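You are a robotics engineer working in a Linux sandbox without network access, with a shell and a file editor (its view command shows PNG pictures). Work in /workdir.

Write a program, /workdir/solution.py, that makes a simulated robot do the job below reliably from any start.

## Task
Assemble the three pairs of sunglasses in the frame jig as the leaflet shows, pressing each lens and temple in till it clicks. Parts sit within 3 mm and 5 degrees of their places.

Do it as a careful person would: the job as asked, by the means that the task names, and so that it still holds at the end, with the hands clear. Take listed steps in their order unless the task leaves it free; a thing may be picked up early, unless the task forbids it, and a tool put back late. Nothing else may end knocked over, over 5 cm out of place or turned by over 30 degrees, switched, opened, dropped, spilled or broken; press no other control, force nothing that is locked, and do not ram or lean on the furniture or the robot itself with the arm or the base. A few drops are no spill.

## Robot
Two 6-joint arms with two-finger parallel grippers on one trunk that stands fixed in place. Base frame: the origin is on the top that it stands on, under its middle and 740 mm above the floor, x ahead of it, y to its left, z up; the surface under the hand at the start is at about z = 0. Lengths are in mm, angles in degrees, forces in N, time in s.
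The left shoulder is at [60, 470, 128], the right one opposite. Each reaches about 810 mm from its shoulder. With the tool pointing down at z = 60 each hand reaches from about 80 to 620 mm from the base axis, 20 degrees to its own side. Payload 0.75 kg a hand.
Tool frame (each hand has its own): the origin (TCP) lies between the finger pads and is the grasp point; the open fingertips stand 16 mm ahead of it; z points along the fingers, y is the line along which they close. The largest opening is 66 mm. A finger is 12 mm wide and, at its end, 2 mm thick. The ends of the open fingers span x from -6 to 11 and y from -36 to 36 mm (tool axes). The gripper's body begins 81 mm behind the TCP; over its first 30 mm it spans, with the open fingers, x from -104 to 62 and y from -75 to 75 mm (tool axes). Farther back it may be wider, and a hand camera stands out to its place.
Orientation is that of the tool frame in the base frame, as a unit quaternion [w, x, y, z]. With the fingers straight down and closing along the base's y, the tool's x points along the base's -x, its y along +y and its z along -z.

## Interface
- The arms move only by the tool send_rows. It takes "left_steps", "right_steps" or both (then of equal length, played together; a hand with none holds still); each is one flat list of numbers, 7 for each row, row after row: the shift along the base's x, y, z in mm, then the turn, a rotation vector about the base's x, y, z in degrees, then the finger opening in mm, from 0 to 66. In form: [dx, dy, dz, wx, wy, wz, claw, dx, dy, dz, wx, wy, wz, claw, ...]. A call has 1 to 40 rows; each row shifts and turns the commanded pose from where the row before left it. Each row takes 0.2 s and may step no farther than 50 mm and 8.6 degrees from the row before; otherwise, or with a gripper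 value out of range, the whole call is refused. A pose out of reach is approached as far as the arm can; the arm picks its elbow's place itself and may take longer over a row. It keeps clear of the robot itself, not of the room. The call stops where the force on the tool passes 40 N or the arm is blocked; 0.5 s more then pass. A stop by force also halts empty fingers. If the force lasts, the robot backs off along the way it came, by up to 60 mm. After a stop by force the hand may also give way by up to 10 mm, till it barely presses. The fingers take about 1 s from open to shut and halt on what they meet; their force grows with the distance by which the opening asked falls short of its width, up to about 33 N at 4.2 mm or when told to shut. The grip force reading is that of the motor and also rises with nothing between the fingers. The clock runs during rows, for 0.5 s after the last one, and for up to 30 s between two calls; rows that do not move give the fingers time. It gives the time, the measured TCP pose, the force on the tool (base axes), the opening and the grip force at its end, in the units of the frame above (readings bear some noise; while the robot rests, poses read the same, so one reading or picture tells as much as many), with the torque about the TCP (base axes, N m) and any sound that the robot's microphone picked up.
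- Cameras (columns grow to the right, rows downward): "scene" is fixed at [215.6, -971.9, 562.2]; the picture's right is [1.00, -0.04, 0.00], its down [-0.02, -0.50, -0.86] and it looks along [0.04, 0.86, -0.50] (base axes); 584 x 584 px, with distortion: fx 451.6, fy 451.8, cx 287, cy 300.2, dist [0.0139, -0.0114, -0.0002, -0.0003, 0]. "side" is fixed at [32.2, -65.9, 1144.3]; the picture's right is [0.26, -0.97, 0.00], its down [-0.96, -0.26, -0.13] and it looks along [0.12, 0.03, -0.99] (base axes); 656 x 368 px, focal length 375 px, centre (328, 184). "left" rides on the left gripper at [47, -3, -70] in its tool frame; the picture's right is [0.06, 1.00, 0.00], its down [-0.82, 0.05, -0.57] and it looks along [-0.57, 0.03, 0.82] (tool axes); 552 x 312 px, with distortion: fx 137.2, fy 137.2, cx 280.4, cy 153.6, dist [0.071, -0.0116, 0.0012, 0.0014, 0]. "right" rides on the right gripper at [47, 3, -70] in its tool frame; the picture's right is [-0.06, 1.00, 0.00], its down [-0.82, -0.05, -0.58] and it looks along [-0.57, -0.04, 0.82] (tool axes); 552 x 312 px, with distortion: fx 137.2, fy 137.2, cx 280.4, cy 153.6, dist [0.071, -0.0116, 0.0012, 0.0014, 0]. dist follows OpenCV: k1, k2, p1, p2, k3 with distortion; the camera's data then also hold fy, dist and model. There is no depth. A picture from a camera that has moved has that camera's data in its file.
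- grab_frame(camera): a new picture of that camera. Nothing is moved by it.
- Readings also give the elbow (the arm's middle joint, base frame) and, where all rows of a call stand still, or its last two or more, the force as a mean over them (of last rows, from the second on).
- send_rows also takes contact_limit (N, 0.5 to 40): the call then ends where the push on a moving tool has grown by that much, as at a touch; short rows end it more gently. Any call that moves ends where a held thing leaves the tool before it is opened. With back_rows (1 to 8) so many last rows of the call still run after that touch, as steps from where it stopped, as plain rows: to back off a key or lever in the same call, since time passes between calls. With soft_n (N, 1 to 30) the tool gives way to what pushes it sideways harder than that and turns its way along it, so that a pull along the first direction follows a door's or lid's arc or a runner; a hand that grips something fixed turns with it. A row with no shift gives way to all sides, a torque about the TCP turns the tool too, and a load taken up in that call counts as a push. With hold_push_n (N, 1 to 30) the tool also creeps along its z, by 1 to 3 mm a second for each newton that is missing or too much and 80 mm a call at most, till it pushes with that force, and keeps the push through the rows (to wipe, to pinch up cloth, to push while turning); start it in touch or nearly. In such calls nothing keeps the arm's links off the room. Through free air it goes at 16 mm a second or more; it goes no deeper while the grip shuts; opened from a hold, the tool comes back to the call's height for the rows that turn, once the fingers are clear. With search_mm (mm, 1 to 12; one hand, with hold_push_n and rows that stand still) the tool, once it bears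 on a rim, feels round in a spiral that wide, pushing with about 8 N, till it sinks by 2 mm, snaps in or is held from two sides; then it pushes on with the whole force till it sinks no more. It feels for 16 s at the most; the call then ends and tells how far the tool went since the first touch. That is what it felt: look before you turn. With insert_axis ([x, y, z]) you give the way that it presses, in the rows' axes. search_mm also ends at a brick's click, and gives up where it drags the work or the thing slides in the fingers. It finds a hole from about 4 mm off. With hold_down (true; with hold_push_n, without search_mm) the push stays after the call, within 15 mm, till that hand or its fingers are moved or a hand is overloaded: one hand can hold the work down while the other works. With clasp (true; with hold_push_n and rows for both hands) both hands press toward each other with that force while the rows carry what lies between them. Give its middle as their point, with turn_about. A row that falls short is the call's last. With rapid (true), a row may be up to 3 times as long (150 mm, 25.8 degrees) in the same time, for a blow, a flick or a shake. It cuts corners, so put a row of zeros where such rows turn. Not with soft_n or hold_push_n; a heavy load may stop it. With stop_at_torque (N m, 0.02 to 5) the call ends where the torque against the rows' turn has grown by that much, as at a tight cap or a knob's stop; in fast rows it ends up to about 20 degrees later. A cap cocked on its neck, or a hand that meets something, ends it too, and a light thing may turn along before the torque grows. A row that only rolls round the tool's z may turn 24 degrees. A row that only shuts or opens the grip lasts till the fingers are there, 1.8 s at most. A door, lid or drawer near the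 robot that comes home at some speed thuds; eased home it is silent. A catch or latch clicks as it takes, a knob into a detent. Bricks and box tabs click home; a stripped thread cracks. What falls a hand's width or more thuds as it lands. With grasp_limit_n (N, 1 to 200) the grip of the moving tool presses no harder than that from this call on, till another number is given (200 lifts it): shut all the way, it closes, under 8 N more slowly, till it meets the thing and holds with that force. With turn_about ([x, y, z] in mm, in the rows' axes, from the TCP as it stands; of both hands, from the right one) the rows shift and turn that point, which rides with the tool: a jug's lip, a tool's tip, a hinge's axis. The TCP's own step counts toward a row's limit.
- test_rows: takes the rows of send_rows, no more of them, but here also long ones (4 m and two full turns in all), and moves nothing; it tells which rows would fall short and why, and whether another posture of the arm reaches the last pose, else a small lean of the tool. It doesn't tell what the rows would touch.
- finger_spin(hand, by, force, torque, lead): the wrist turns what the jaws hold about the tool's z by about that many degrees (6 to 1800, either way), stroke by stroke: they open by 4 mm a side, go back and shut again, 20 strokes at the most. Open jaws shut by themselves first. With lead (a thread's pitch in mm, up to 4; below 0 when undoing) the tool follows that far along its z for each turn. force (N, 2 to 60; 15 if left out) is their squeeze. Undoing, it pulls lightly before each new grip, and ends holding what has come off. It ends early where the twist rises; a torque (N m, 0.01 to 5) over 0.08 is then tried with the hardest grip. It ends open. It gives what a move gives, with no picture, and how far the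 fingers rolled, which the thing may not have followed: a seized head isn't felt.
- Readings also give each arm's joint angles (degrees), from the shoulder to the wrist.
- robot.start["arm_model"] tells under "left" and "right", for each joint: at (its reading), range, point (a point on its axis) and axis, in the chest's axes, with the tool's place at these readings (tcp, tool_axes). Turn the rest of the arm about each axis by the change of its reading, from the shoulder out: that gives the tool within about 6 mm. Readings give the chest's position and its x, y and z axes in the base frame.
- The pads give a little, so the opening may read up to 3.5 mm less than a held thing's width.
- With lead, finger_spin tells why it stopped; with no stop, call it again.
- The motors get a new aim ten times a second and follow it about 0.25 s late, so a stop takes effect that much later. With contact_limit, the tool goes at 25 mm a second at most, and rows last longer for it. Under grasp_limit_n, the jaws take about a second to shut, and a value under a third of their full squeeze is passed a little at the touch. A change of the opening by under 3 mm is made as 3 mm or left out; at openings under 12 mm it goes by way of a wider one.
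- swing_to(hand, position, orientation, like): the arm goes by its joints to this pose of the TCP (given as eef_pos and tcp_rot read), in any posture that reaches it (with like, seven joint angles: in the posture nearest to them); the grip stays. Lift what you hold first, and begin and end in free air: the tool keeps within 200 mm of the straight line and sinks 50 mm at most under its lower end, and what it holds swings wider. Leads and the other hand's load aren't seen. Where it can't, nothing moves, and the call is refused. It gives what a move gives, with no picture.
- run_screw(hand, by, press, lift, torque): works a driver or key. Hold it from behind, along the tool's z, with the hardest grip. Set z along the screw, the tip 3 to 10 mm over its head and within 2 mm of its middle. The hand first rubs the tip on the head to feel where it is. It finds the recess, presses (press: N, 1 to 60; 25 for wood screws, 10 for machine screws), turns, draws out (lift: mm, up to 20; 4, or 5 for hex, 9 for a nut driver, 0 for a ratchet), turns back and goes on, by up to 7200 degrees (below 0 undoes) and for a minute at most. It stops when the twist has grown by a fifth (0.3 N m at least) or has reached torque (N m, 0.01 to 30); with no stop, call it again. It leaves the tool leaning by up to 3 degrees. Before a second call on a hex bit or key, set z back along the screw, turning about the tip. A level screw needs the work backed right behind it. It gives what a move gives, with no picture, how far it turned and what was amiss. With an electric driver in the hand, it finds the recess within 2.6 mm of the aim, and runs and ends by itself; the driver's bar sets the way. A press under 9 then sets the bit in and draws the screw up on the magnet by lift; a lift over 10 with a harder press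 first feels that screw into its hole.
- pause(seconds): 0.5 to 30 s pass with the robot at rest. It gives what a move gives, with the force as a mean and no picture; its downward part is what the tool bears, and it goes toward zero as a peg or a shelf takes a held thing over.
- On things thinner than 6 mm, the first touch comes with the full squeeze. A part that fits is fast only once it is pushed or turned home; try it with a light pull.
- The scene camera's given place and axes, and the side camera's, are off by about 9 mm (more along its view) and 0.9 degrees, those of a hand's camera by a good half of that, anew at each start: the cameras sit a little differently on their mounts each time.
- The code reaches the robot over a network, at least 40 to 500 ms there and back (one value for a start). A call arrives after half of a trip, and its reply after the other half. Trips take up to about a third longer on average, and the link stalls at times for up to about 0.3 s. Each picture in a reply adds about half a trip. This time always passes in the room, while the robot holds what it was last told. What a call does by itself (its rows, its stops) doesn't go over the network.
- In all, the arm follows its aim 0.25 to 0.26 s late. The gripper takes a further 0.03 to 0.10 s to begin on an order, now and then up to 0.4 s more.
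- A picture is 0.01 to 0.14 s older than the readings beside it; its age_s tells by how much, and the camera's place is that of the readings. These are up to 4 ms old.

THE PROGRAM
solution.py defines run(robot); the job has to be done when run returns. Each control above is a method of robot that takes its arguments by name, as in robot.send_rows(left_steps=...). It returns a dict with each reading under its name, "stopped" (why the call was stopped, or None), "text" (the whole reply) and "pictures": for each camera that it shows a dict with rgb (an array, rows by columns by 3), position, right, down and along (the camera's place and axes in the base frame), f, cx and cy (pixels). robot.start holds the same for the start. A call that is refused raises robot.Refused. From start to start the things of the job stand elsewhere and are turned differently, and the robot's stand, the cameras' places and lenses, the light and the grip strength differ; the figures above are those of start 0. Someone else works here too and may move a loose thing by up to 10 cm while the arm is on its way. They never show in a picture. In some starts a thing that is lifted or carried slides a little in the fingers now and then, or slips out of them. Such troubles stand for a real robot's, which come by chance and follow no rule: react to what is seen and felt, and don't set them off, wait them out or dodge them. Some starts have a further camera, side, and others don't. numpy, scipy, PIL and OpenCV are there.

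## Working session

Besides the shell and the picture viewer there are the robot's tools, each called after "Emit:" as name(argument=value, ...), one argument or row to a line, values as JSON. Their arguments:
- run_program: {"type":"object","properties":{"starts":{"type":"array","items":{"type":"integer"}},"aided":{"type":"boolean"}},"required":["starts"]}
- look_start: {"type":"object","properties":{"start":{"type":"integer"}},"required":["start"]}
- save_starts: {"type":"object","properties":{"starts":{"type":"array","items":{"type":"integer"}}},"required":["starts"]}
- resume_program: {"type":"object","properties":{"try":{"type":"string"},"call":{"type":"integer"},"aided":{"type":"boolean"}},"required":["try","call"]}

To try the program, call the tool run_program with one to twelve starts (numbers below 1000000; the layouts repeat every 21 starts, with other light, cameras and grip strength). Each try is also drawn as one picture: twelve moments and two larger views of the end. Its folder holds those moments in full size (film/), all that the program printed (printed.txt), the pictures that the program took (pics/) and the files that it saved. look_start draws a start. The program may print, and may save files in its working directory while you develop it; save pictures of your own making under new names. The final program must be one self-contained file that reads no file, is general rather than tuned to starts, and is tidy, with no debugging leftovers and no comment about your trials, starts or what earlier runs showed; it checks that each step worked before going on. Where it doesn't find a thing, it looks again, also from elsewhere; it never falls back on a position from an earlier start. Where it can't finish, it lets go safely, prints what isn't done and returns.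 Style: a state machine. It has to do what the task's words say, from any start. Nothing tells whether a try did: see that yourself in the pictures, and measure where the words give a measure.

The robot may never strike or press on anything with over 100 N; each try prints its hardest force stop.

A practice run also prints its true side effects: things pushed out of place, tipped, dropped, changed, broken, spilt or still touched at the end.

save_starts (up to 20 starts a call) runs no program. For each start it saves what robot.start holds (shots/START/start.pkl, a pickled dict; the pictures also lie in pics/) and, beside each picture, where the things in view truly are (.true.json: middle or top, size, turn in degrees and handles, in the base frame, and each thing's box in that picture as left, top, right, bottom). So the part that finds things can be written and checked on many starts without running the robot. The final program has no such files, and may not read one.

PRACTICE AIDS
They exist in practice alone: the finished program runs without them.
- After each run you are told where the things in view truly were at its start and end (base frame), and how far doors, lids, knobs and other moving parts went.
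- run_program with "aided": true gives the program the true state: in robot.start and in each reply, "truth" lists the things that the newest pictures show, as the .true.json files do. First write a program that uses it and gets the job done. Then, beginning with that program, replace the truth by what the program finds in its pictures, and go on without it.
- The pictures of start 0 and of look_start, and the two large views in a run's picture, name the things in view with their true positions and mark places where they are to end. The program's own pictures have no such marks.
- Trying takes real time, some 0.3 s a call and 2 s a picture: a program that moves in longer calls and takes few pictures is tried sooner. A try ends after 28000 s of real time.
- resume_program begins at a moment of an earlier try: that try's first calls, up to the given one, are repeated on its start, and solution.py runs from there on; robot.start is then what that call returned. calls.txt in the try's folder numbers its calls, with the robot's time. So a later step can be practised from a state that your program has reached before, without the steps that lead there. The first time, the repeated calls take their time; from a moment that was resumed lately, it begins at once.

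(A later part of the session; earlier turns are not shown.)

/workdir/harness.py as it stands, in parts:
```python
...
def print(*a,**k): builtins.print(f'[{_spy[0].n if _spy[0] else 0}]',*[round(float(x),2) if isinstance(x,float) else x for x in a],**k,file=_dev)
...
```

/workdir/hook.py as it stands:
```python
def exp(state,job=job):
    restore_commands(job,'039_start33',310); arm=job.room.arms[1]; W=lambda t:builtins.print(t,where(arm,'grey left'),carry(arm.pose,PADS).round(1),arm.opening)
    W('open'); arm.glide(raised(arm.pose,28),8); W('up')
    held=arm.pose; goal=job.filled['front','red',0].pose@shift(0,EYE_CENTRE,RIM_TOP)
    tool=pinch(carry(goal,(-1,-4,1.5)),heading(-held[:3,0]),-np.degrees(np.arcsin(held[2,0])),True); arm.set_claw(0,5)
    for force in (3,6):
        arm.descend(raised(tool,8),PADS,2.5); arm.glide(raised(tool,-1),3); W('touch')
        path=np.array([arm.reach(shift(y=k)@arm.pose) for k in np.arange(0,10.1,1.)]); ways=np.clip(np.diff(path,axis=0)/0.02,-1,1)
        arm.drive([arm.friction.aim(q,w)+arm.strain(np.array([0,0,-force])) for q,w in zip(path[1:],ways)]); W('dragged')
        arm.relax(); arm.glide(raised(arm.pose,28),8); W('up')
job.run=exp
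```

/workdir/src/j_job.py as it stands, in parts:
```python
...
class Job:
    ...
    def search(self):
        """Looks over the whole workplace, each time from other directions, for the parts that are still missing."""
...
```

```bash
cd /workdir && cat src/f_room.py src/g_finding.py src/e_calibration.py; cat ed.py lib.py sb.sh rng.sh
```

```text
# ---------------------------------------------------------------- the parts, and keeping clear of things

class Part:
    """A front, a lens or a temple. Its colour is that of its pair; side is 1 for left and -1 for right."""

    def __init__(self, kind, pose=None, side=-1):
        self.kind, self.pose, self.colour = kind, pose, None
        self.known, self.done, self.looks = False, False, 0
        self.quality, self.redness, self.leftness = 0.0, 0.0, 0.0
        self.set_side(side)

    def set_side(self, side):
        self.side = side
        if self.kind == "front":
            self.model, self.spine = Model(front_pieces()), front_spine()
            self.stamp = stamp((self.spine, 1, 0))
        elif self.kind == "lens":
            self.model, self.spine = Model(lens_pieces(side), "tinted"), lens_spine(side)
            self.stamp = stamp((self.spine, 1, 0), (level(eye_ring(5) * [1, side], 1.2), -0.7, 0))
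        else:
            self.model, self.spine = Model(temple_pieces(side)), temple_spine(side)
            beyond = np.array([2.5 * self.spine[-1] - 1.5 * self.spine[-2], (0, 0, -6)])
            self.stamp = stamp((self.spine[3:], 0.93, -0.35), (self.spine[:3], 0.07, 0.25), (beyond, -0.15, 0))

    @property
    def points(self):
        return carry(self.pose, self.spine)

    @property
    def middle(self):
        return self.points.mean(0)

    @property
    def face(self):
        """Which side of a lying temple is on top."""
        return 1 if self.pose[2, 1] > 0 else -1

    def __str__(self):  # dev
        return f"{self.colour} {self.kind} {self.side}"  # dev


def stamp(*groups):
    """Points with a weight for each of the two cues; the points of a group share its weights."""
    return (np.concatenate([points for points, *_ in groups]),
            np.concatenate([np.tile(weights, (len(points), 1)) / len(points) for points, *weights in groups]))


PART_RADIUS, ARM_RADIUS, SHOULDER_RADIUS, FAR = 3.3, 9.0, 118.0, 30.0


class Room:
    """What stands where, and ways for the arms between it."""

    def __init__(self, arms):
        self.arms, self.parts = arms, []
        arms[0].other, arms[1].other = arms[1], arms[0]
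        self.fixtures = {"jig": (np.eye(4), [JIG_PLATE] + SEATS)}

    @property
    def loose(self):
        return [part for part in self.parts if not part.done]

    def relief(self):
        """A function that gives the height of the fixtures under points."""
        chart = Chart(*WORKPLACE, 2.0)
        cells, heights = chart.points(0), np.zeros(chart.grid.shape[:2])
        for name, (pose, pieces) in self.fixtures.items():
            for piece in pieces if name != "leaflet" else []:
                heights = np.maximum(heights, covered(cells, pose, piece, 0) * piece[:, 2].max())

        def floor(points):
            index = np.clip(np.rint((points[..., :2] - chart.grid[0, 0]) / chart.cell), 0, np.subtract(heights.shape, 1))
            return heights[tuple(np.moveaxis(index.astype(int), -1, 0))]
        return floor

    def gauge(self, arm, skip=(), ground=0.0):
        """A function that gives the distance of points, up to a limit, from all but the arm and the skipped things."""
        other, shoulder = arm.other, carry(arm.mount, arm.shoulder)
        blocks = [*self.fixtures.values(), (arm.mount, TRUNK), (other.mount @ shift(*other.shoulder[:2]), PEDESTAL),
                  (arm.mount @ shift(*arm.shoulder[:2]), PEDESTAL), (np.eye(4), NEIGHBOURS)]
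        blocks = [(inverse(pose), np.min(pieces, 1), np.max(pieces, 1)) for pose, pieces in blocks]
        things = [part.points for part in self.parts if part not in (*skip, arm.load, other.load)]
        trees = [(cKDTree(np.concatenate(things)), PART_RADIUS)] if things else []
        if other not in skip:
            trees.append((cKDTree(other.body(other.q)), ARM_RADIUS))

        def distance(points):
            nearest = np.minimum(np.minimum(points[:, 2] - ground, FAR), norm(points - shoulder) - SHOULDER_RADIUS)
            for into, low, high in blocks:
                local = carry(into, points)
                near = ((local > low.min(0) - FAR) & (local < high.max(0) + FAR)).all(1)
                if near.any():
                    beyond = np.maximum(low - local[near, None], local[near, None] - high)
                    gaps = norm(np.maximum(beyond, 0)) + np.minimum(beyond.max(-1), 0)
                    nearest[near] = np.minimum(nearest[near], gaps.min(1))
            for tree, radius in trees:
                nearest = np.minimum(nearest, tree.query(points, distance_upper_bound=radius + FAR)[0] - radius)
            return nearest
        return distance

    @staticmethod
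    def is_free(arm, start, goal, distance, margin):
        """Whether a move by the joints keeps the margin, or near its ends as much as these have."""
        bodies = [arm.body(q) for q in np.linspace(start, goal, 4)]
        length = 3 * norm(np.diff(bodies, axis=0)).max()
        count, ends = int(length / margin) + 2, [distance(bodies[0]).min(), distance(bodies[-1]).min()]
        for k in sorted(range(1, count), key=lambda k: -(k & -k)):
            way = length * k / count
            needed = min(margin, ends[0] - 2 + 0.15 * way, ends[1] - 2 + 0.15 * (length - way))
            if distance(arm.body(start + (goal - start) * k / count)).min() < max(needed, 1):
                return False
        return True

    @staticmethod
    def escapes(arm, q):
        """Joints with the tool higher, drawn back, or drawn in towards the shoulder."""
        pose, up = arm.place(q), np.array([0, 0, 1.0])
        inward, back = unit((carry(arm.mount, arm.shoulder) - pose[:3, 3]) * [1, 1, 0]), -pose[:3, 2]
        moves = [height * up for height in (35, 80, 150)] + [60 * back, 130 * back, 90 * inward + 50 * up, 60 * inward + 170 * up]
        reached = [arm.joints(shift(*move) @ pose) for move in moves]
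        return [each for each in reached if each is not None] + [q - [0, angle, 0, 0, 0, 0] for angle in (5, 12, 24)]

    def route(self, arm, goal, skip=()):
        """Waypoints of a free way to the goal's joints."""
        distance = self.gauge(arm, skip)
        spare = [home(arm), *self.escapes(arm, arm.q), *self.escapes(arm, goal)]
        random = np.random.default_rng(0)
        for margin, extra in ((20, 0), (10, 0), (10, 25), (7, 60)):
            for end in (arm.q, goal) * extra:
                spare.append(np.clip(end + random.normal([0, -8, 0, 0, 0, 0], [12, 10, 15, 15, 15, 15]), JOINT_LOW, JOINT_HIGH))
            stops = np.array([arm.q, goal] + [q for q in spare if distance(arm.body(q)).min() > margin])
            costs, free = effort(stops[:, None], stops) + 8, set()
            while True:
                total, previous = dijkstra(costs, indices=1, return_predecessors=True)
                if np.isinf(total[0]):
                    break
                path = [0]
                while path[-1] != 1:
                    path.append(previous[path[-1]])
                for a, b in zip(path, path[1:]):
                    if (a, b) not in free and not self.is_free(arm, stops[a], stops[b], distance, margin):
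                        costs[a, b] = costs[b, a] = 0
                        break
                    free.add((a, b))
                else:
                    return list(stops[path[1:]])
        raise Setback(f"the {arm.side} arm finds no free way")

    def go(self, arm, goal, skip=()):
        if arm.adrift:
            arm.anchor()
        arm.travel(self.route(arm, arm.reach(goal) if goal.ndim == 2 else goal, skip))

    def park(self, arm):
        if np.abs(arm.q - home(arm)).max() > 5:
            self.go(arm, home(arm))
            arm.anchor()


def effort(start, goal):
    return np.abs(goal - start) @ [1.5, 1.5, 1, 0.5, 0.5, 0.4]


def home(arm):
    """Joints with the hand high up and out of the other arm's way."""
    return backward(arm.shoulder, shift(300, arm.sign * 420, 250) @ DOWN)
# ---------------------------------------------------------------- finding the fixtures and the parts

WORKPLACE, AROUND_TRAY = ((-330, 340), (-540, 470)), ((-250, 250), (-450, 250))
FIXTURES = {"rest": (REST, 1), "tray": (TRAY, -1), "holder": (HOLDER, -1)}


def blend(chart, shots, height, images):
    """Mean of the images' values at the cells, near cameras counting more; 0 where none sees the cell."""
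    total, weights = 0, 1e-3
    for shot, image in zip(shots, images):
        values, seen = chart.view(shot, height, image)
        weight = seen * (300 / norm(chart.points(height) - shot.pose[:3, 3])) ** 6
        total, weights = total + weight * values, weights + weight
    return total / weights


def covered(points, pose, corners, margin):
    """Whether points lie over a box, seen from above."""
    local = carry(inverse(pose), points)[..., :2]
    return ((local > corners[:, :2].min(0) - margin) & (local < corners[:, :2].max(0) + margin)).all(-1)


def find_fixtures(shots):
    """The leaflet, the front rest, the lens tray and the temple holder, as far as they are seen."""
    chart, pale = Chart(*WORKPLACE, 3.0), [np.float32(paleness(shot.rgb)) for shot in shots]
    cells = chart.points(0)
    taken = covered(cells, np.eye(4), JIG_PLATE, 2)
    points, weights = edge_stamp(LEAFLET[0] * [15, 1, 1], 12)
    foot = points[:, 0] < 30
    score, yaw = chart.sweep([blend(chart, shots, 0, pale) * ~taken], [(points[foot], weights[foot])], np.arange(-20, 21))
    _, pose = chart.peaks(np.where(cells[..., 0] > JIG_PLATE[:, 0].max(), score, -1), yaw, 1, 30)[0]
    found = {"leaflet": (pose @ ry(LEAFLET_LEAN), LEAFLET)}
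    taken |= covered(cells, pose, LEAFLET[0] * [60, 1.1, 1], 2)
    for name, (pieces, side) in FIXTURES.items():
        layer = np.where(taken, -1, blend(chart, shots, pieces[0][:, 2].max(), pale))
        score, yaw = chart.sweep([layer], [edge_stamp(pieces[0], 9)], np.arange(-90, 90, 2))
        score, pose = chart.peaks(np.where(side * cells[..., 1] > 0, score, -1), yaw, 1, 30)[0]
        if score > 0.4:
            found[name] = fit_fixture(pieces, shots, pose).pose, pieces
            taken |= covered(cells, found[name][0], pieces[0], 2)
    return found


def fit_fixture(pieces, shots, pose):
    plate = Model(pieces[:1], "pale", spacing=6.0)
    return fit(lambda at, reach: [group for shot in shots for group in plate.observe(shot, at, reach)],
               pose, information(10, 10, 0.01, 0.01, 0.01, 5), (4, 3, 2, 1))


def tinted(rgb):
    """For each pixel, how much it has the colour of one of the lenses, judged against the mat's."""
    red, light, blue = np.moveaxis(np.log((rgb + 4) / (np.median(np.r_[rgb[is_mat(rgb)], [(50, 90, 60)]], axis=0) + 4)), -1, 0)
    red, blue = red - light, blue - light
    grey = np.hypot((red - 0.46) / 0.15, (blue - 0.31) / 0.1) + np.maximum(light + 0.2, 0) / 0.15
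    orange = np.maximum(0.95 - red + blue, 0) / 0.25 + np.maximum(red - 1.35, 0) / 0.15
    green = np.hypot((red - 1.66 * blue - 0.19) / 0.07, (blue + 0.03) / 0.25) + np.maximum(light, 0) / 0.15
    return np.exp(-0.5 * np.min([grey, orange, green], axis=0) ** 2)


def cues(shot, distance, kind):
    """For each pixel, how much it looks like a part of some kind, and how much like a plug."""
    rgb = cv2.GaussianBlur(shot.rgb, None, 1.2 if kind == "lens" else 0.6)
    if kind == "lens":
        size = min(2 * int(26 * shot.focal[0] / distance) + 3, 91)
        light = rgb[..., 1] * is_mat(rgb)
        shaded = (1 - light / (cv2.morphologyEx(light, cv2.MORPH_CLOSE, np.ones((size, size))) + 1)) * is_mat(rgb)
        return np.float32(np.maximum(tinted(rgb), np.clip(4 * shaded - 0.4, 0, 0.85))[..., None] * [1, 0])
    size = min(2 * int(10 * shot.focal[0] / distance) + 3, 81)
    kernel = cv2.getStructuringElement(cv2.MORPH_ELLIPSE, (size, size))
    light, green, mat = rgb[..., 1].copy(), greenness(rgb), is_mat(rgb)
    ground_light, ground_green = (cv2.morphologyEx(image, cv2.MORPH_CLOSE, kernel) for image in (light, green))
    bare = mat & (green > 0.7 * np.median(np.r_[green[mat], 40]))
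    darker = 1.5 * (1 - light / (ground_light + 1)) * ~bare
    faded = 1.2 * (1 - green / np.maximum(ground_green, 1)) * (ground_green > 0.12 * ground_light + 4)
    dark = np.clip(np.maximum(darker, faded), 0, 1)
    metal = np.clip(3 * rgb.min(-1) / np.percentile(np.r_[light[mat], 120], 60) - 1.5, 0, 1)
    return np.float32(np.dstack([dark, dark * metal]))


def showing(shots, points, count=4):
    """The pictures that show most of the points from near by."""
    worth = [shot.shows(points).mean() / norm(points.mean(0) - shot.pose[:3, 3]) for shot in shots]
    return [shots[k] for k in np.argsort(worth)[::-1][:count] if worth[k] > 0.35 * max(worth)]


def screened(shots, fixtures):
    """The pictures, with a note of what the fixtures hide."""
    for shot in shots:
        shot.surface = np.zeros(shot.free.shape, np.uint8)
        for name, (pose, pieces) in fixtures.items():
            for height in (250,) if name == "leaflet" else (12, 18, 23, 28, 34):
                slices = [np.maximum(piece, [-np.inf, -np.inf, height % 250]) for piece in pieces if piece[:, 2].max() >= height]
                shot.surface = np.maximum(shot.surface, height * shot.cover(slices, pose))
    return shots


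def without(shots, parts, margin=1):
    """The pictures with some parts masked out."""
    shots = [copy.copy(shot) for shot in shots]
    for shot, part in itertools.product(shots, parts):
        shot.free = shot.free & 1 - shot.cover(part.model.pieces, part.pose, margin)
    return shots


def seek(part, shots, axes, spreads, floor=None):
    """Coarse pose at which a part's stamp matches the pictures, and how well, by a narrowing random search.

    The part is shifted along the given axes and turned about them.
    """
    random, (points, weights) = np.random.default_rng(0), part.stamp
    arms, distances = carry(inverse(axes) @ part.pose, points), [norm(part.middle - shot.pose[:3, 3]) for shot in shots]
    images = [cues(shot, distance, part.kind) for shot, distance in zip(shots, distances)]
    mean, covariance = np.zeros(6), np.diag(np.square(spreads))
    for blur in np.geomspace(4.0, 1.5, 9):
        steps = random.multivariate_normal(mean, covariance, 500)
        spins = Rotation.from_rotvec(steps[:, 3:], degrees=True).as_matrix()
        points = carry(axes, arms @ spins.transpose(0, 2, 1) + steps[:, None, :3])
        total, count = 0.2 * np.array([0.3, 0]), 0.2
        for shot, image, distance in zip(shots, images, distances):
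            pixels = shot.pixels(points)
            seen = shot.sees(pixels, points[..., 2])[..., None]
            total = total + seen * shot.sample(pixels, cv2.GaussianBlur(image, None, blur * shot.focal[0] / distance))
            count = count + seen
        match = (total / count * weights).sum((1, 2))
        score = match - 0.002 * norm(steps / spreads) ** 2
        if floor is not None:
            score -= 0.01 * np.abs((points[..., 2] - floor(points))[:, weights[:, 0] > 0].min(1) - 2.5)
        best = steps[np.argsort(-score)[:40]]
        mean, covariance = best.mean(0), 1.2 * np.cov(best.T, ddof=0) + np.outer(best.mean(0) - mean, best.mean(0) - mean)
    return axes @ nudged(np.eye(4), mean) @ inverse(axes) @ part.pose, float(np.sort(match)[-20])


def fit_part(part, shots, pose, prior, widths=(3, 2, 1, 0.7)):
    return fit(lambda at, reach: [g for shot in shots for g in part.model.observe(shot, at, reach)], pose, prior, widths)


def lying(side, face):
    """Pose of a temple that lies along x on level ground; face is 1 where its left face is on top."""
    return shift(-70, 0, 2.5) @ ry(90) @ rz(90 * face) @ rz(-10 * side)


def redness(part, shots):
    """How much redder than the mat a part is, glare left out."""
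    points = carry(part.pose, part.spine[part.spine[:, 2] > 16] if part.kind == "temple" else part.spine)
    colours = [shot.sample(shot.pixels(points)[None])[0][shot.shows(points)] for shot in shots]
    colours, mat = (np.concatenate(found + [np.ones((1, 3))]) for found in (colours, [s.rgb[is_mat(s.rgb)] for s in shots]))
    colours = colours[colours.min(1) <= np.percentile(colours.min(1), 60)]
    return np.log((np.median(colours, axis=0) + 3) / (np.median(mat, axis=0) + 3)) @ [1, -1, 0]


def twin(part):
    """The part of the other hand that lies closest to a lens or a temple."""
    other = Part(part.kind, part.pose, -part.side)
    if part.kind == "temple":
        spin = Rotation.align_vectors(part.points - part.middle, other.spine - other.spine.mean(0))[0].as_matrix()
        other.pose = frame(spin, part.middle - spin @ other.spine.mean(0))
    return other


def examine(part, shots, floor):
    """Fits a part to pictures of the place where it is thought to lie."""
    coarse, match = seek(part, shots, shift(*part.middle), np.array([6, 6, 6, 7, 7, 5.0]), floor)
    found = fit_part(part, shots, coarse, information(4, 4, 4, 5, 5, 5), (2, 1.5, 1, 0.7))
    if part.kind == "lens":
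        flat = shift(*found.pose[:2, 3], floor(carry(found.pose, part.spine)).max()) @ rz(heading(found.pose[:3, 0]))
        flat = fit_part(part, shots, flat, information(4, 4, 0.5, 0.5, 0.5, 5))
        found = flat if flat.score > found.score - 0.06 else found
    part.pose = found.pose
    part.quality = found.score * match - 0.015 * max((part.points[:, 2] - floor(part.points)).min() - 10, 0)


def leftness(part, shots):
    """By how much the left one of a pair fits the pictures better than the right one."""
    return sum(each.side * fit_part(each, shots, each.pose, information(4, 4, 4, 5, 5, 5), (2, 1, 0.7, 0.5, 0.5)).score
               for each in (part, twin(part)))


def spot(shape, shots, floor, area=WORKPLACE, count=10):
    """Whatever in the pictures looks like a given part, the likeliest first."""
    kind, chart, heights = shape.kind, Chart(*area, 2.0), (3, 12, 22, 36)
    images = [cues(shot, max(shot.pose[2, 3], 100), kind) for shot in shots]
    layers = [[cv2.GaussianBlur(blend(chart, shots, height, [image[..., k].copy() for image in images]), None, 0.8)
               for k in range(2 if kind == "temple" else 1)] for height in heights]
    spotted = []
    for rest in [lying(shape.side, 1), lying(shape.side, -1)] if kind == "temple" else [np.eye(4)]:
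        stamps = [(carry(rest, shape.stamp[0])[weights != 0, :2], weights[weights != 0]) for weights in shape.stamp[1].T]
        peaks = [(score, shift(z=height - 3) @ pose) for height, layer in zip(heights, layers)
                 for score, pose in chart.peaks(*chart.sweep(layer, stamps, np.arange(0, 360, 5)), count, 10)]
        tried = []
        for score, pose in sorted(peaks, key=lambda peak: -peak[0]):
            if score > 0.25 and all(norm(difference(pose, other) * [1, 1, 0, 0, 0, 1]) > 18 for other in tried):
                tried.append(pose)
                part = Part(kind, pose @ rest, shape.side)
                examine(part, showing(shots, part.points), floor)
                spotted.append(part)
    distinct = []
    for part in sorted(spotted, key=lambda part: -part.quality):
        if overlap(part, distinct) < 0.45:
            distinct.append(part)
    return distinct


def overlap(part, others):
    """Share of a part that lies where others lie, seen from above."""
    if not others:
        return 0.0
    tree = cKDTree(np.concatenate([other.points for other in others]) * [1, 1, 0.3])
    return np.mean(tree.query(part.points * [1, 1, 0.3])[0] < 5)
# ---------------------------------------------------------------- calibration on the fingers and the jig

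def in_tool_frame(arm, shot):
    bare = copy.copy(shot)
    bare.pose, bare.free = arm.read_camera, whole(shot.rgb)
    return bare


def calibrate_camera(arm, shots):
    """Finds where the camera truly sits on the hand."""
    shots = [in_tool_frame(arm, shot) for shot in shots]
    found = fit_fingers(shots, find_fingers(shots[0], shots[0].opening))
    if found.score > 0.6:
        arm.camera = inverse(found.pose) @ arm.read_camera
    return found.score > 0.6


def sighting(shot, found):
    """What a fit of the jig tells: the joints, the jig's pose before the camera, and its weight."""
    spread = np.linalg.inv(found.certainty + 1e-6 * np.eye(6)) + np.diag([0.15, 0.15, 0.15, 0.04, 0.04, 0.04]) ** 2
    axes = np.kron(np.eye(2), found.pose[:3, :3])
    return shot.q, inverse(shot.pose) @ found.pose, np.linalg.cholesky(np.linalg.inv(spread)).T @ axes


def calibrate_joints(arm, sightings):
    """Finds the arm's place beside the jig and the zero of its joints."""
    q, seen, _ = sightings[0]
    first = forward(arm.shoulder, q) @ arm.camera @ seen
    spreads = np.array([50, 50, 1.0, 20, 0.4, 0.6, 3.0, 2.0, 4.0])

    def mount(x):
        return inverse(shift(first[0, 3] + x[0], first[1, 3] + x[1], x[2]) @ rz(heading(first[:3, 0]) + x[3]))

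    def misses(x):
        jigs = [mount(x) @ forward(arm.shoulder, q + np.r_[0, x[4:]]) @ arm.camera @ seen for q, seen, _ in sightings]
        return np.concatenate([s[2] @ difference(jig, np.eye(4)) for s, jig in zip(sightings, jigs)] + [x / spreads])

    x = least_squares(misses, np.zeros(9), loss="soft_l1", f_scale=2.0).x
    arm.mount, arm.offsets = mount(x), np.r_[0, x[4:]]
    return np.sqrt(np.mean(misses(x) ** 2))


CALIBRATION_VIEWS = [  # point on the jig, distance, yaw, tilt, lean and finger opening, for the right arm
    ((0, 0, 12), 210, 110, 18, 0, 45), ((-20, 20, 12), 200, 90, 58, 0, 25), ((20, 0, 12), 200, 45, 35, 0, 66),
    ((0, -20, 12), 200, -10, 30, 0, 35), ((-50, -30, 12), 190, 10, 0, -12, 15), ((-20, 0, 12), 170, 70, 10, 0, 66)]


def first_reached(arm, poses):
    return next((q for q in map(arm.joints, poses) if q is not None), None)


def first_sighting(room, arm):
    """Looks for the jig from high up, at one place after another."""
    for x, y, yaw in ((0, 0, 60), (-20, -90, 45), (-20, 90, 75), (-80, 0, 20)):
        q = arm.joints(arm.viewpoint((x, y, 0), 330, -arm.sign * yaw, 12))
        if q is not None:
            room.go(arm, q)
            shot = arm.look()
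            found = find_jig(shot)
            if found.score > 0.5 and found.count > 150:
                return shot, found
    raise Setback("the jig is not to be seen")


def calibrate(room, arm):
    """Measures the camera's place against the fingers, and the arm's against the jig."""
    arm.claw = OPEN
    shots = [arm.look()]
    calibrate_camera(arm, shots)
    shot, found = first_sighting(room, arm)
    seen = [(shot, found)]
    calibrate_joints(arm, [sighting(shot, found)])
    for target, distance, yaw, tilt, lean, claw in CALIBRATION_VIEWS:
        mirror = -arm.sign
        q = first_reached(arm, [arm.viewpoint(np.subtract(target, (0.6 * nearer, nearer, 0)) * (1, mirror, 1), distance,
                                          mirror * yaw, tilt + 0.15 * nearer, mirror * lean) for nearer in (0, 30, 60, 90)])
        if q is None:
            continue
        arm.claw = claw
        room.go(arm, q)
        shot = arm.look()
        shots.append(shot)
        found = fit_jig(shot, np.eye(4))
        if len(seen) < 3 and found.score < 0.6:
            found = max(found, find_jig(shot), key=lambda each: each.score * (norm(each.pose[:3, 3]) < 45))
        if found.score > 0.5:
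            seen.append((shot, found))
            calibrate_joints(arm, [sighting(*pair) for pair in seen])
    if not calibrate_camera(arm, shots) or len(seen) < 4 or calibrate_joints(arm, [sighting(*pair) for pair in seen]) > 5:
        raise Setback(f"the {arm.side} arm's measures of the jig do not agree")
    print("calibrated", arm.side, len(seen), calibrate_joints(arm, [sighting(*pair) for pair in seen]), arm.offsets, difference(inverse(arm.mount), np.eye(4)), [round(f.score, 2) for _, f in seen])  # dev
def sub(f,old,new,cnt=1):
    f='/workdir/src/'+f; s=open(f).read(); assert old in s,(f,old); open(f,'w').write(s.replace(old,new,cnt))
def between(f,a,b,new):
    f='/workdir/src/'+f; s=open(f).read(); i=s.index(a); j=s.index(b,i) if b else len(s); open(f,'w').write(s[:i]+new+s[j:])
import os,glob,pickle,time
os.environ.setdefault('OMP_NUM_THREADS','1'); os.environ.setdefault('OPENBLAS_NUM_THREADS','1')
_here=os.environ.get('SRC','/workdir/src')
for _f in sorted(glob.glob(_here+'/*.py')): exec(compile(open(_f).read(),_f,'exec'))
np.set_printoptions(precision=2,suppress=True,linewidth=200)
cv2.setNumThreads(1)
def load(run): return pickle.load(open(glob.glob(f'/workdir/runs/{run}/log.pkl')[0],'rb'))
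def draw(shot,items,s=3,crop=None,gamma=0.8):
    """items: (pieces,pose) or points"""
    im=cv2.resize((255*(shot.rgb[...,::-1]/255)**gamma).astype(np.uint8),None,fx=s,fy=s,interpolation=cv2.INTER_CUBIC)
    C=[(0,255,255),(255,0,255),(255,255,0),(0,128,255),(255,255,255)]; allp=[]
    for k,it in enumerate(items):
        P=silhouette(shot,it[0],it[1],2.0)[0] if isinstance(it,tuple) else np.reshape(it,(-1,3))
        uv=(shot.pixels(P)+0.5)*s-0.5; allp.append(uv)
        for u in uv:
            if np.abs(u).max()<1e4: cv2.circle(im,(int(u[0]*16),int(u[1]*16)),12,C[k%5],-1,cv2.LINE_AA,4)
    if crop:
        c=np.median(allp[0],0) if crop[0]<0 else None; w,h=abs(crop[0])*s,crop[1]*s
        if c is None: c=(allp[0].min(0)+allp[0].max(0))/2
        im=cv2.getRectSubPix(im,(int(w),int(h)),(float(np.round(c[0])),float(np.round(c[1]))))
    return im
from util import sheet,plot
def unpack(d):
    s=Shot.__new__(Shot); s.surface=None; s.__dict__.update(d); s.rgb=s.rgb.astype(np.float32); return s
def shots(run):
    out=[]
    for e in load(run):
        if e['kind']=='shot': s=unpack(e['shot']); s.side=e['side']; s.truth=e['truth']; s.n=e['n']; out.append(s)
    return out
def ortho(shot,T,xs,ys,res=.15,gamma=.8,grid=10):
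    """view of plane z=0 of frame T; x to the right, y up"""
    X,Y=np.meshgrid(np.arange(*xs,res),np.arange(ys[1],ys[0],-res)); P=carry(T,np.dstack([X,Y,0*X]))
    im=cv2.remap(shot.rgb,shot.pixels(P).astype(np.float32),None,cv2.INTER_CUBIC)
    im=np.ascontiguousarray((255*(np.clip(im[...,::-1],0,255)/255)**gamma).astype(np.uint8))
    if grid:
        for x in np.arange(np.ceil(xs[0]/grid)*grid,xs[1],grid):
            for y in np.arange(np.ceil(ys[0]/grid)*grid,ys[1],grid):
                cv2.circle(im,(int((x-xs[0])/res),int((ys[1]-y)/res)),3 if x==0 or y==0 else 1,(0,255,255),-1)
    return im
def mounts(run): e=load(run)[-1]; return dict(left=e['mounts'][0],right=e['mounts'][1]),e['T']
class Spy: pass
exec(open('/workdir/p_plain.py').read())
import traceback
def snap(run,k=-1):
    f=sorted(glob.glob(f'/workdir/runs/{run}/snap_*.pkl'),key=lambda f:int(f.split('_')[-1][:-4]))[k]
    return from_plain(pickle.load(open(f,'rb'))['obj'],None)

def shot_at(run,n):
    d=pickle.load(open(glob.glob(f'/workdir/runs/{run}/shot_{n}.pkl')[0],'rb')); s=unpack(d['shot']); s.side=d['side']; s.truth=d['truth']; return s
def shot_ids(run): return sorted(int(f.split('_')[-1][:-4]) for f in glob.glob(f'/workdir/runs/{run}/shot_*.pkl'))
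def label(im,t): return cv2.putText(np.ascontiguousarray(im),str(t),(5,22),0,.7,(0,255,255),2)
def show(ims,cols=2,out='v/a.png'):
    if os.path.exists(out): os.remove(out)
    sheet(ims,out,cols,1,False)
def pic(s,k=1.4,g=.75): return cv2.resize((255*(s.rgb[...,::-1]/255)**g).astype(np.uint8),None,fx=k,fy=k,interpolation=cv2.INTER_CUBIC)
def snap_at(run,n):
    fs=sorted(int(f.split('_')[-1][:-4]) for f in glob.glob(f'/workdir/runs/{run}/snap_*.pkl')); job=snap(run,max(i for i,k in enumerate(fs) if k<=n))
    for p in job.room.parts: p.set_side(p.side)
    return job
#!/bin/bash
for d in runs/$1_start*; do echo == $d $(tail -1 $d/printed.txt | cut -c1-60) attempts $(grep -c "   over" $d/dev.txt); grep -E "SETBACK|stopped|Traceback|left the tool" $d/dev.txt | sed "s/\[' .*//" | cut -c1-130 | uniq -c -f1 | sed 's/^ *//' ; done
rng () 
{ 
    awk -F'[][]' -v a=$2 -v b=$3 '$2>=a && $2<=b' runs/$1/dev.txt | grep -vE "\] (CHOOSE|PLAN) " | cut -c1-${4:-200}
}
```

```bash
cd /workdir && echo "globals()['MOST_SETBACKS']=12" > hook.py; . ./rng.sh; rng 039_start33 285 330 170; cat t64.py; cat inj.py | head -30
```

```text
[288]    inspect black front -1 [284, 286, 288] 0.8 [-79.83   0.32  14.9 ] moved 0.83
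[288]    known 0.52 0.0 1
[288]    seated? [-0.62  0.32 -0.25  0.15  0.46  0.05]
[288] DONE the black pair's front
[288]    for the red pair's left lens : assemble red lens 1 [  -0.86 -163.19   25.78] right cost 0.8 open 46.2 [-1.2   1.72 17.32] [ 0.    0.21 -0.98] []
[288] PICK t 521.8 cpu 49.95
[290]    hover 290 0.86 48 [ 0.29 -0.38 -0.65 -0.84  0.08 -0.26]
[291]    descend [ 0.72  0.38 -0.28] [ 0.03  0.11 -0.09] 2.08
[295]    sunk [-0.52  0.08 -0.39]
[295]    down [ 0.52 -0.08  0.39] 16.88
[296]    shut 34.3
[298]    in hand 298 1.0 0.98 39 34.3 [ 0.   -0.3   0.5   1.4  -1.15  0.84]
[298] LAY_IN t 536.3 cpu 50.38
[300]    in hand 300 0.96 0.95 26 34.3 [ 0.03 -0.45  0.16 -0.05 -0.49  0.59]
[300]    front 300 0.89 176 [ 0.03  0.24  0.29 -0.28 -0.08 -0.16]
[301]    descend [-0.93 -0.18 -0.62] [ 0.01  0.27 -0.02] 1.37
[308]    sunk [-0.31 -0.53 -0.38]
[308]    laid [ 0.31  0.53  1.   -0.5   0.12  0.21]
[311] PRESS t 552.0 cpu 50.54
[314]    descend [-0.53  1.18  0.23] [-0.02 -0.08 -0.06] -0.06
[316]    descend [ 0.3  -0.57 -0.26] [ 0.27 -0.1   0.1 ] 0.91
[318]    F 4 [-0.7   2.75  3.53] [1.2, 0.7, 10.5] False
[319]    F 8 [-0.64  2.78  3.53] [10.0, 10.5, 16.2] False
[320]    F 12 [-0.7   2.68  3.54] [12.1, 11.5, 18.8] False
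[321]    F 16 [-0.9   2.48  3.54] [8.7, 9.6, 21.5] False
[322]    F 20 [-1.    2.37  3.55] [13.9, 15.0, 26.1] False
[326]    descend [-0.46  0.67  1.02] [ 0.29  0.09 -0.1 ] 1.08
[328]    F 4 [-0.07  1.47  3.61] [4.0, 3.3, 11.3] False
[329]    F 8 [-0.1   1.49  3.71] [2.4, 1.7, 11.6] False
[330]    F 12 [-0.09  1.49  3.71] [12.3, 11.0, 19.5] False
from lib import *
import re,sys
names={'red':'grey','brown':'orange','black':'green'}
for d in sorted(glob.glob('runs/'+sys.argv[1])):
    run=d.split('/')[1]; ids=shot_ids(run); row=None
    for l in open(d+'/dev.txt'):
        m=re.search(r"for the (\w+) pair's (left|right) lens",l)
        if m: c,sd=m.groups(); hands=[]
        if '   in hand' in l and 'c' in dir(): hands.append(float(l.split('] ')[-1].split('[')[-1].split()[2]))
        if '   laid' in l: row=f"{run[4:]} {c} {sd} laid {np.array(l.split('[')[-1].strip(' ]\n').split(),float)[:3].round(1)} dz {hands[:2]}"
        m=re.match(r'\[(\d+)\] PRESS',l)
        if m and row:
            s=shot_at(run,min(i for i in ids if i>int(m.group(1)))); T={t['name']:t for t in s.truth}
            L=T.get(f'{names[c]} {sd}-hand lens'); F=T.get(f'{c} sunglass front')
            if L and F: row+=f" -> {np.subtract(L['centre'],F['centre'])-[-.6,34.6*(1 if sd=='left' else -1),0]} yaw {L['yaw']-F['yaw']} tilt {L['tilt']}"
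        if row and ('   F ' in l and 'True' in l): print(row,'F',l.split()[2]); row=None
        if row and 'SETBACK' in l: print(row,'FAIL'); row=None
import re,sys,glob
for d in sorted(glob.glob('runs/'+sys.argv[1])):
    row=None
    for l in open(d+'/dev.txt'):
        m=re.search(r"for the (\w+) pair's (left|right) lens",l)
        if m: who=' '.join(m.groups())
        if 'INJECT' in l: row=f"{d[9:]} {who} {l.split('INJECT')[1].strip()}:"; k=0
        if row and '   F 4 ' in l: k+=1
        if row and ('DONE' in l or 'SETBACK' in l): print(row,'presses',k,l.split(']')[1].split('[')[0][:40].strip()); row=None
```

```bash
cd /workdir && cat > t66.py <<'E'
import re,sys,glob,numpy as np
for d in sorted(glob.glob('runs/'+sys.argv[1])):
    st=None; out=[]; cur=None
    for l in open(d+'/dev.txt'):
        m=re.match(r'\[\d+\] ([A-Z_]+) t ',l)
        if m: st=m.group(1)
        if st=='PRESS':
            m=re.search(r'   F (\d+) \[([^\]]*)\].* (True|False)',l)
            if m:
                z=float(m.group(2).split()[2]); f=int(m.group(1))
                if f==4: cur=[z]; out.append(cur); cur+= [f,z,False,z]
                cur[4]=cur[2]; cur[1]=f; cur[2]=z; cur[3]=m.group(3)=='True'
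    print(d[5:],' '.join(f"{c[0]:.1f}>{c[2]:.1f}@{c[1]}{'' if c[3] else 'X'}" for c in out[:14]))
E
python t66.py '03[789]_*'
```

```text
037_start15 4.5>3.8@12 3.0>1.6@16 3.2>2.1@12 2.0>0.8@12 1.4>0.4@16 2.2>1.3@12
037_start7 5.0>3.3@16 2.8>1.8@8 1.8>0.8@16 2.2>1.1@16 1.3>0.7@12 1.5>0.6@12
038_start21 4.0>3.1@20 2.3>1.5@12 2.5>1.5@12 2.7>1.6@12 1.1>0.1@8 1.4>0.4@12
038_start22 4.1>3.4@12 1.2>-0.1@12 0.8>0.2@12 2.7>1.5@16 2.7>1.6@16 1.8>0.7@16
038_start27 5.0>3.7@16
038_start32 5.0>3.7@12 2.4>1.3@16 1.5>0.5@12 2.7>1.7@16 2.4>1.2@16 2.0>1.1@12
038_start34 4.2>3.3@8 2.8>1.5@8 1.0>0.0@16 1.0>-0.1@8 1.7>0.4@16 1.5>0.9@8
038_start39 3.3>1.5@24 1.1>-0.0@16 2.4>2.2@24X 1.6>0.7@8 2.8>1.6@16 2.1>1.3@12
039_start23 4.8>3.6@12 3.2>2.0@20 2.9>1.9@12 3.7>2.4@20 2.0>1.0@8 1.8>0.3@16
039_start24 4.5>3.6@12 3.7>2.6@16 2.2>1.1@16 3.0>1.6@12 3.2>2.0@16 1.3>0.1@12
039_start25 5.2>3.6@16 3.8>2.7@8 3.6>2.5@12 3.1>1.9@12 1.9>0.7@16 1.7>0.6@12
039_start26 5.1>3.9@12 4.3>3.3@12 3.6>2.6@12 3.5>3.4@20X 3.9>2.7@24 1.7>1.0@20 4.6>4.6@20X 2.5>1.3@8
039_start29 4.4>2.6@16 2.7>2.2@8 3.2>1.9@8 3.0>2.5@20X 1.1>0.6@20X 0.8>-0.3@12
039_start30 4.3>3.1@16 4.0>2.8@12 3.0>2.0@8 3.7>2.3@20 1.4>0.7@12 2.8>1.5@12
039_start31 6.2>3.7@12 3.6>2.2@12 3.7>3.5@20X 3.3>3.1@24X 3.2>1.8@16 4.4>4.1@20X 4.4>1.6@20 1.8>0.3@12 3.8>3.6@20X 3.4>3.1@28X 3.3>3.0@28X 2.9>2.7@28X 3.3>2.9@32X
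039_start33 3.5>3.5@20X 3.6>3.5@28X 3.0>3.0@24X 3.0>3.2@32X 2.8>2.9@28X 3.0>1.9@12 1.6>0.6@8 0.9>0.1@20 1.6>0.7@12 3.2>3.1@20X 1.7>0.6@16
039_start35 5.0>3.9@12 4.1>3.2@16 2.8>1.8@16 3.5>2.3@12 2.0>0.6@16 1.8>0.7@8
039_start37 4.5>3.1@20 4.0>3.0@16 3.2>2.1@8 3.6>2.5@20 1.8>1.1@16
```

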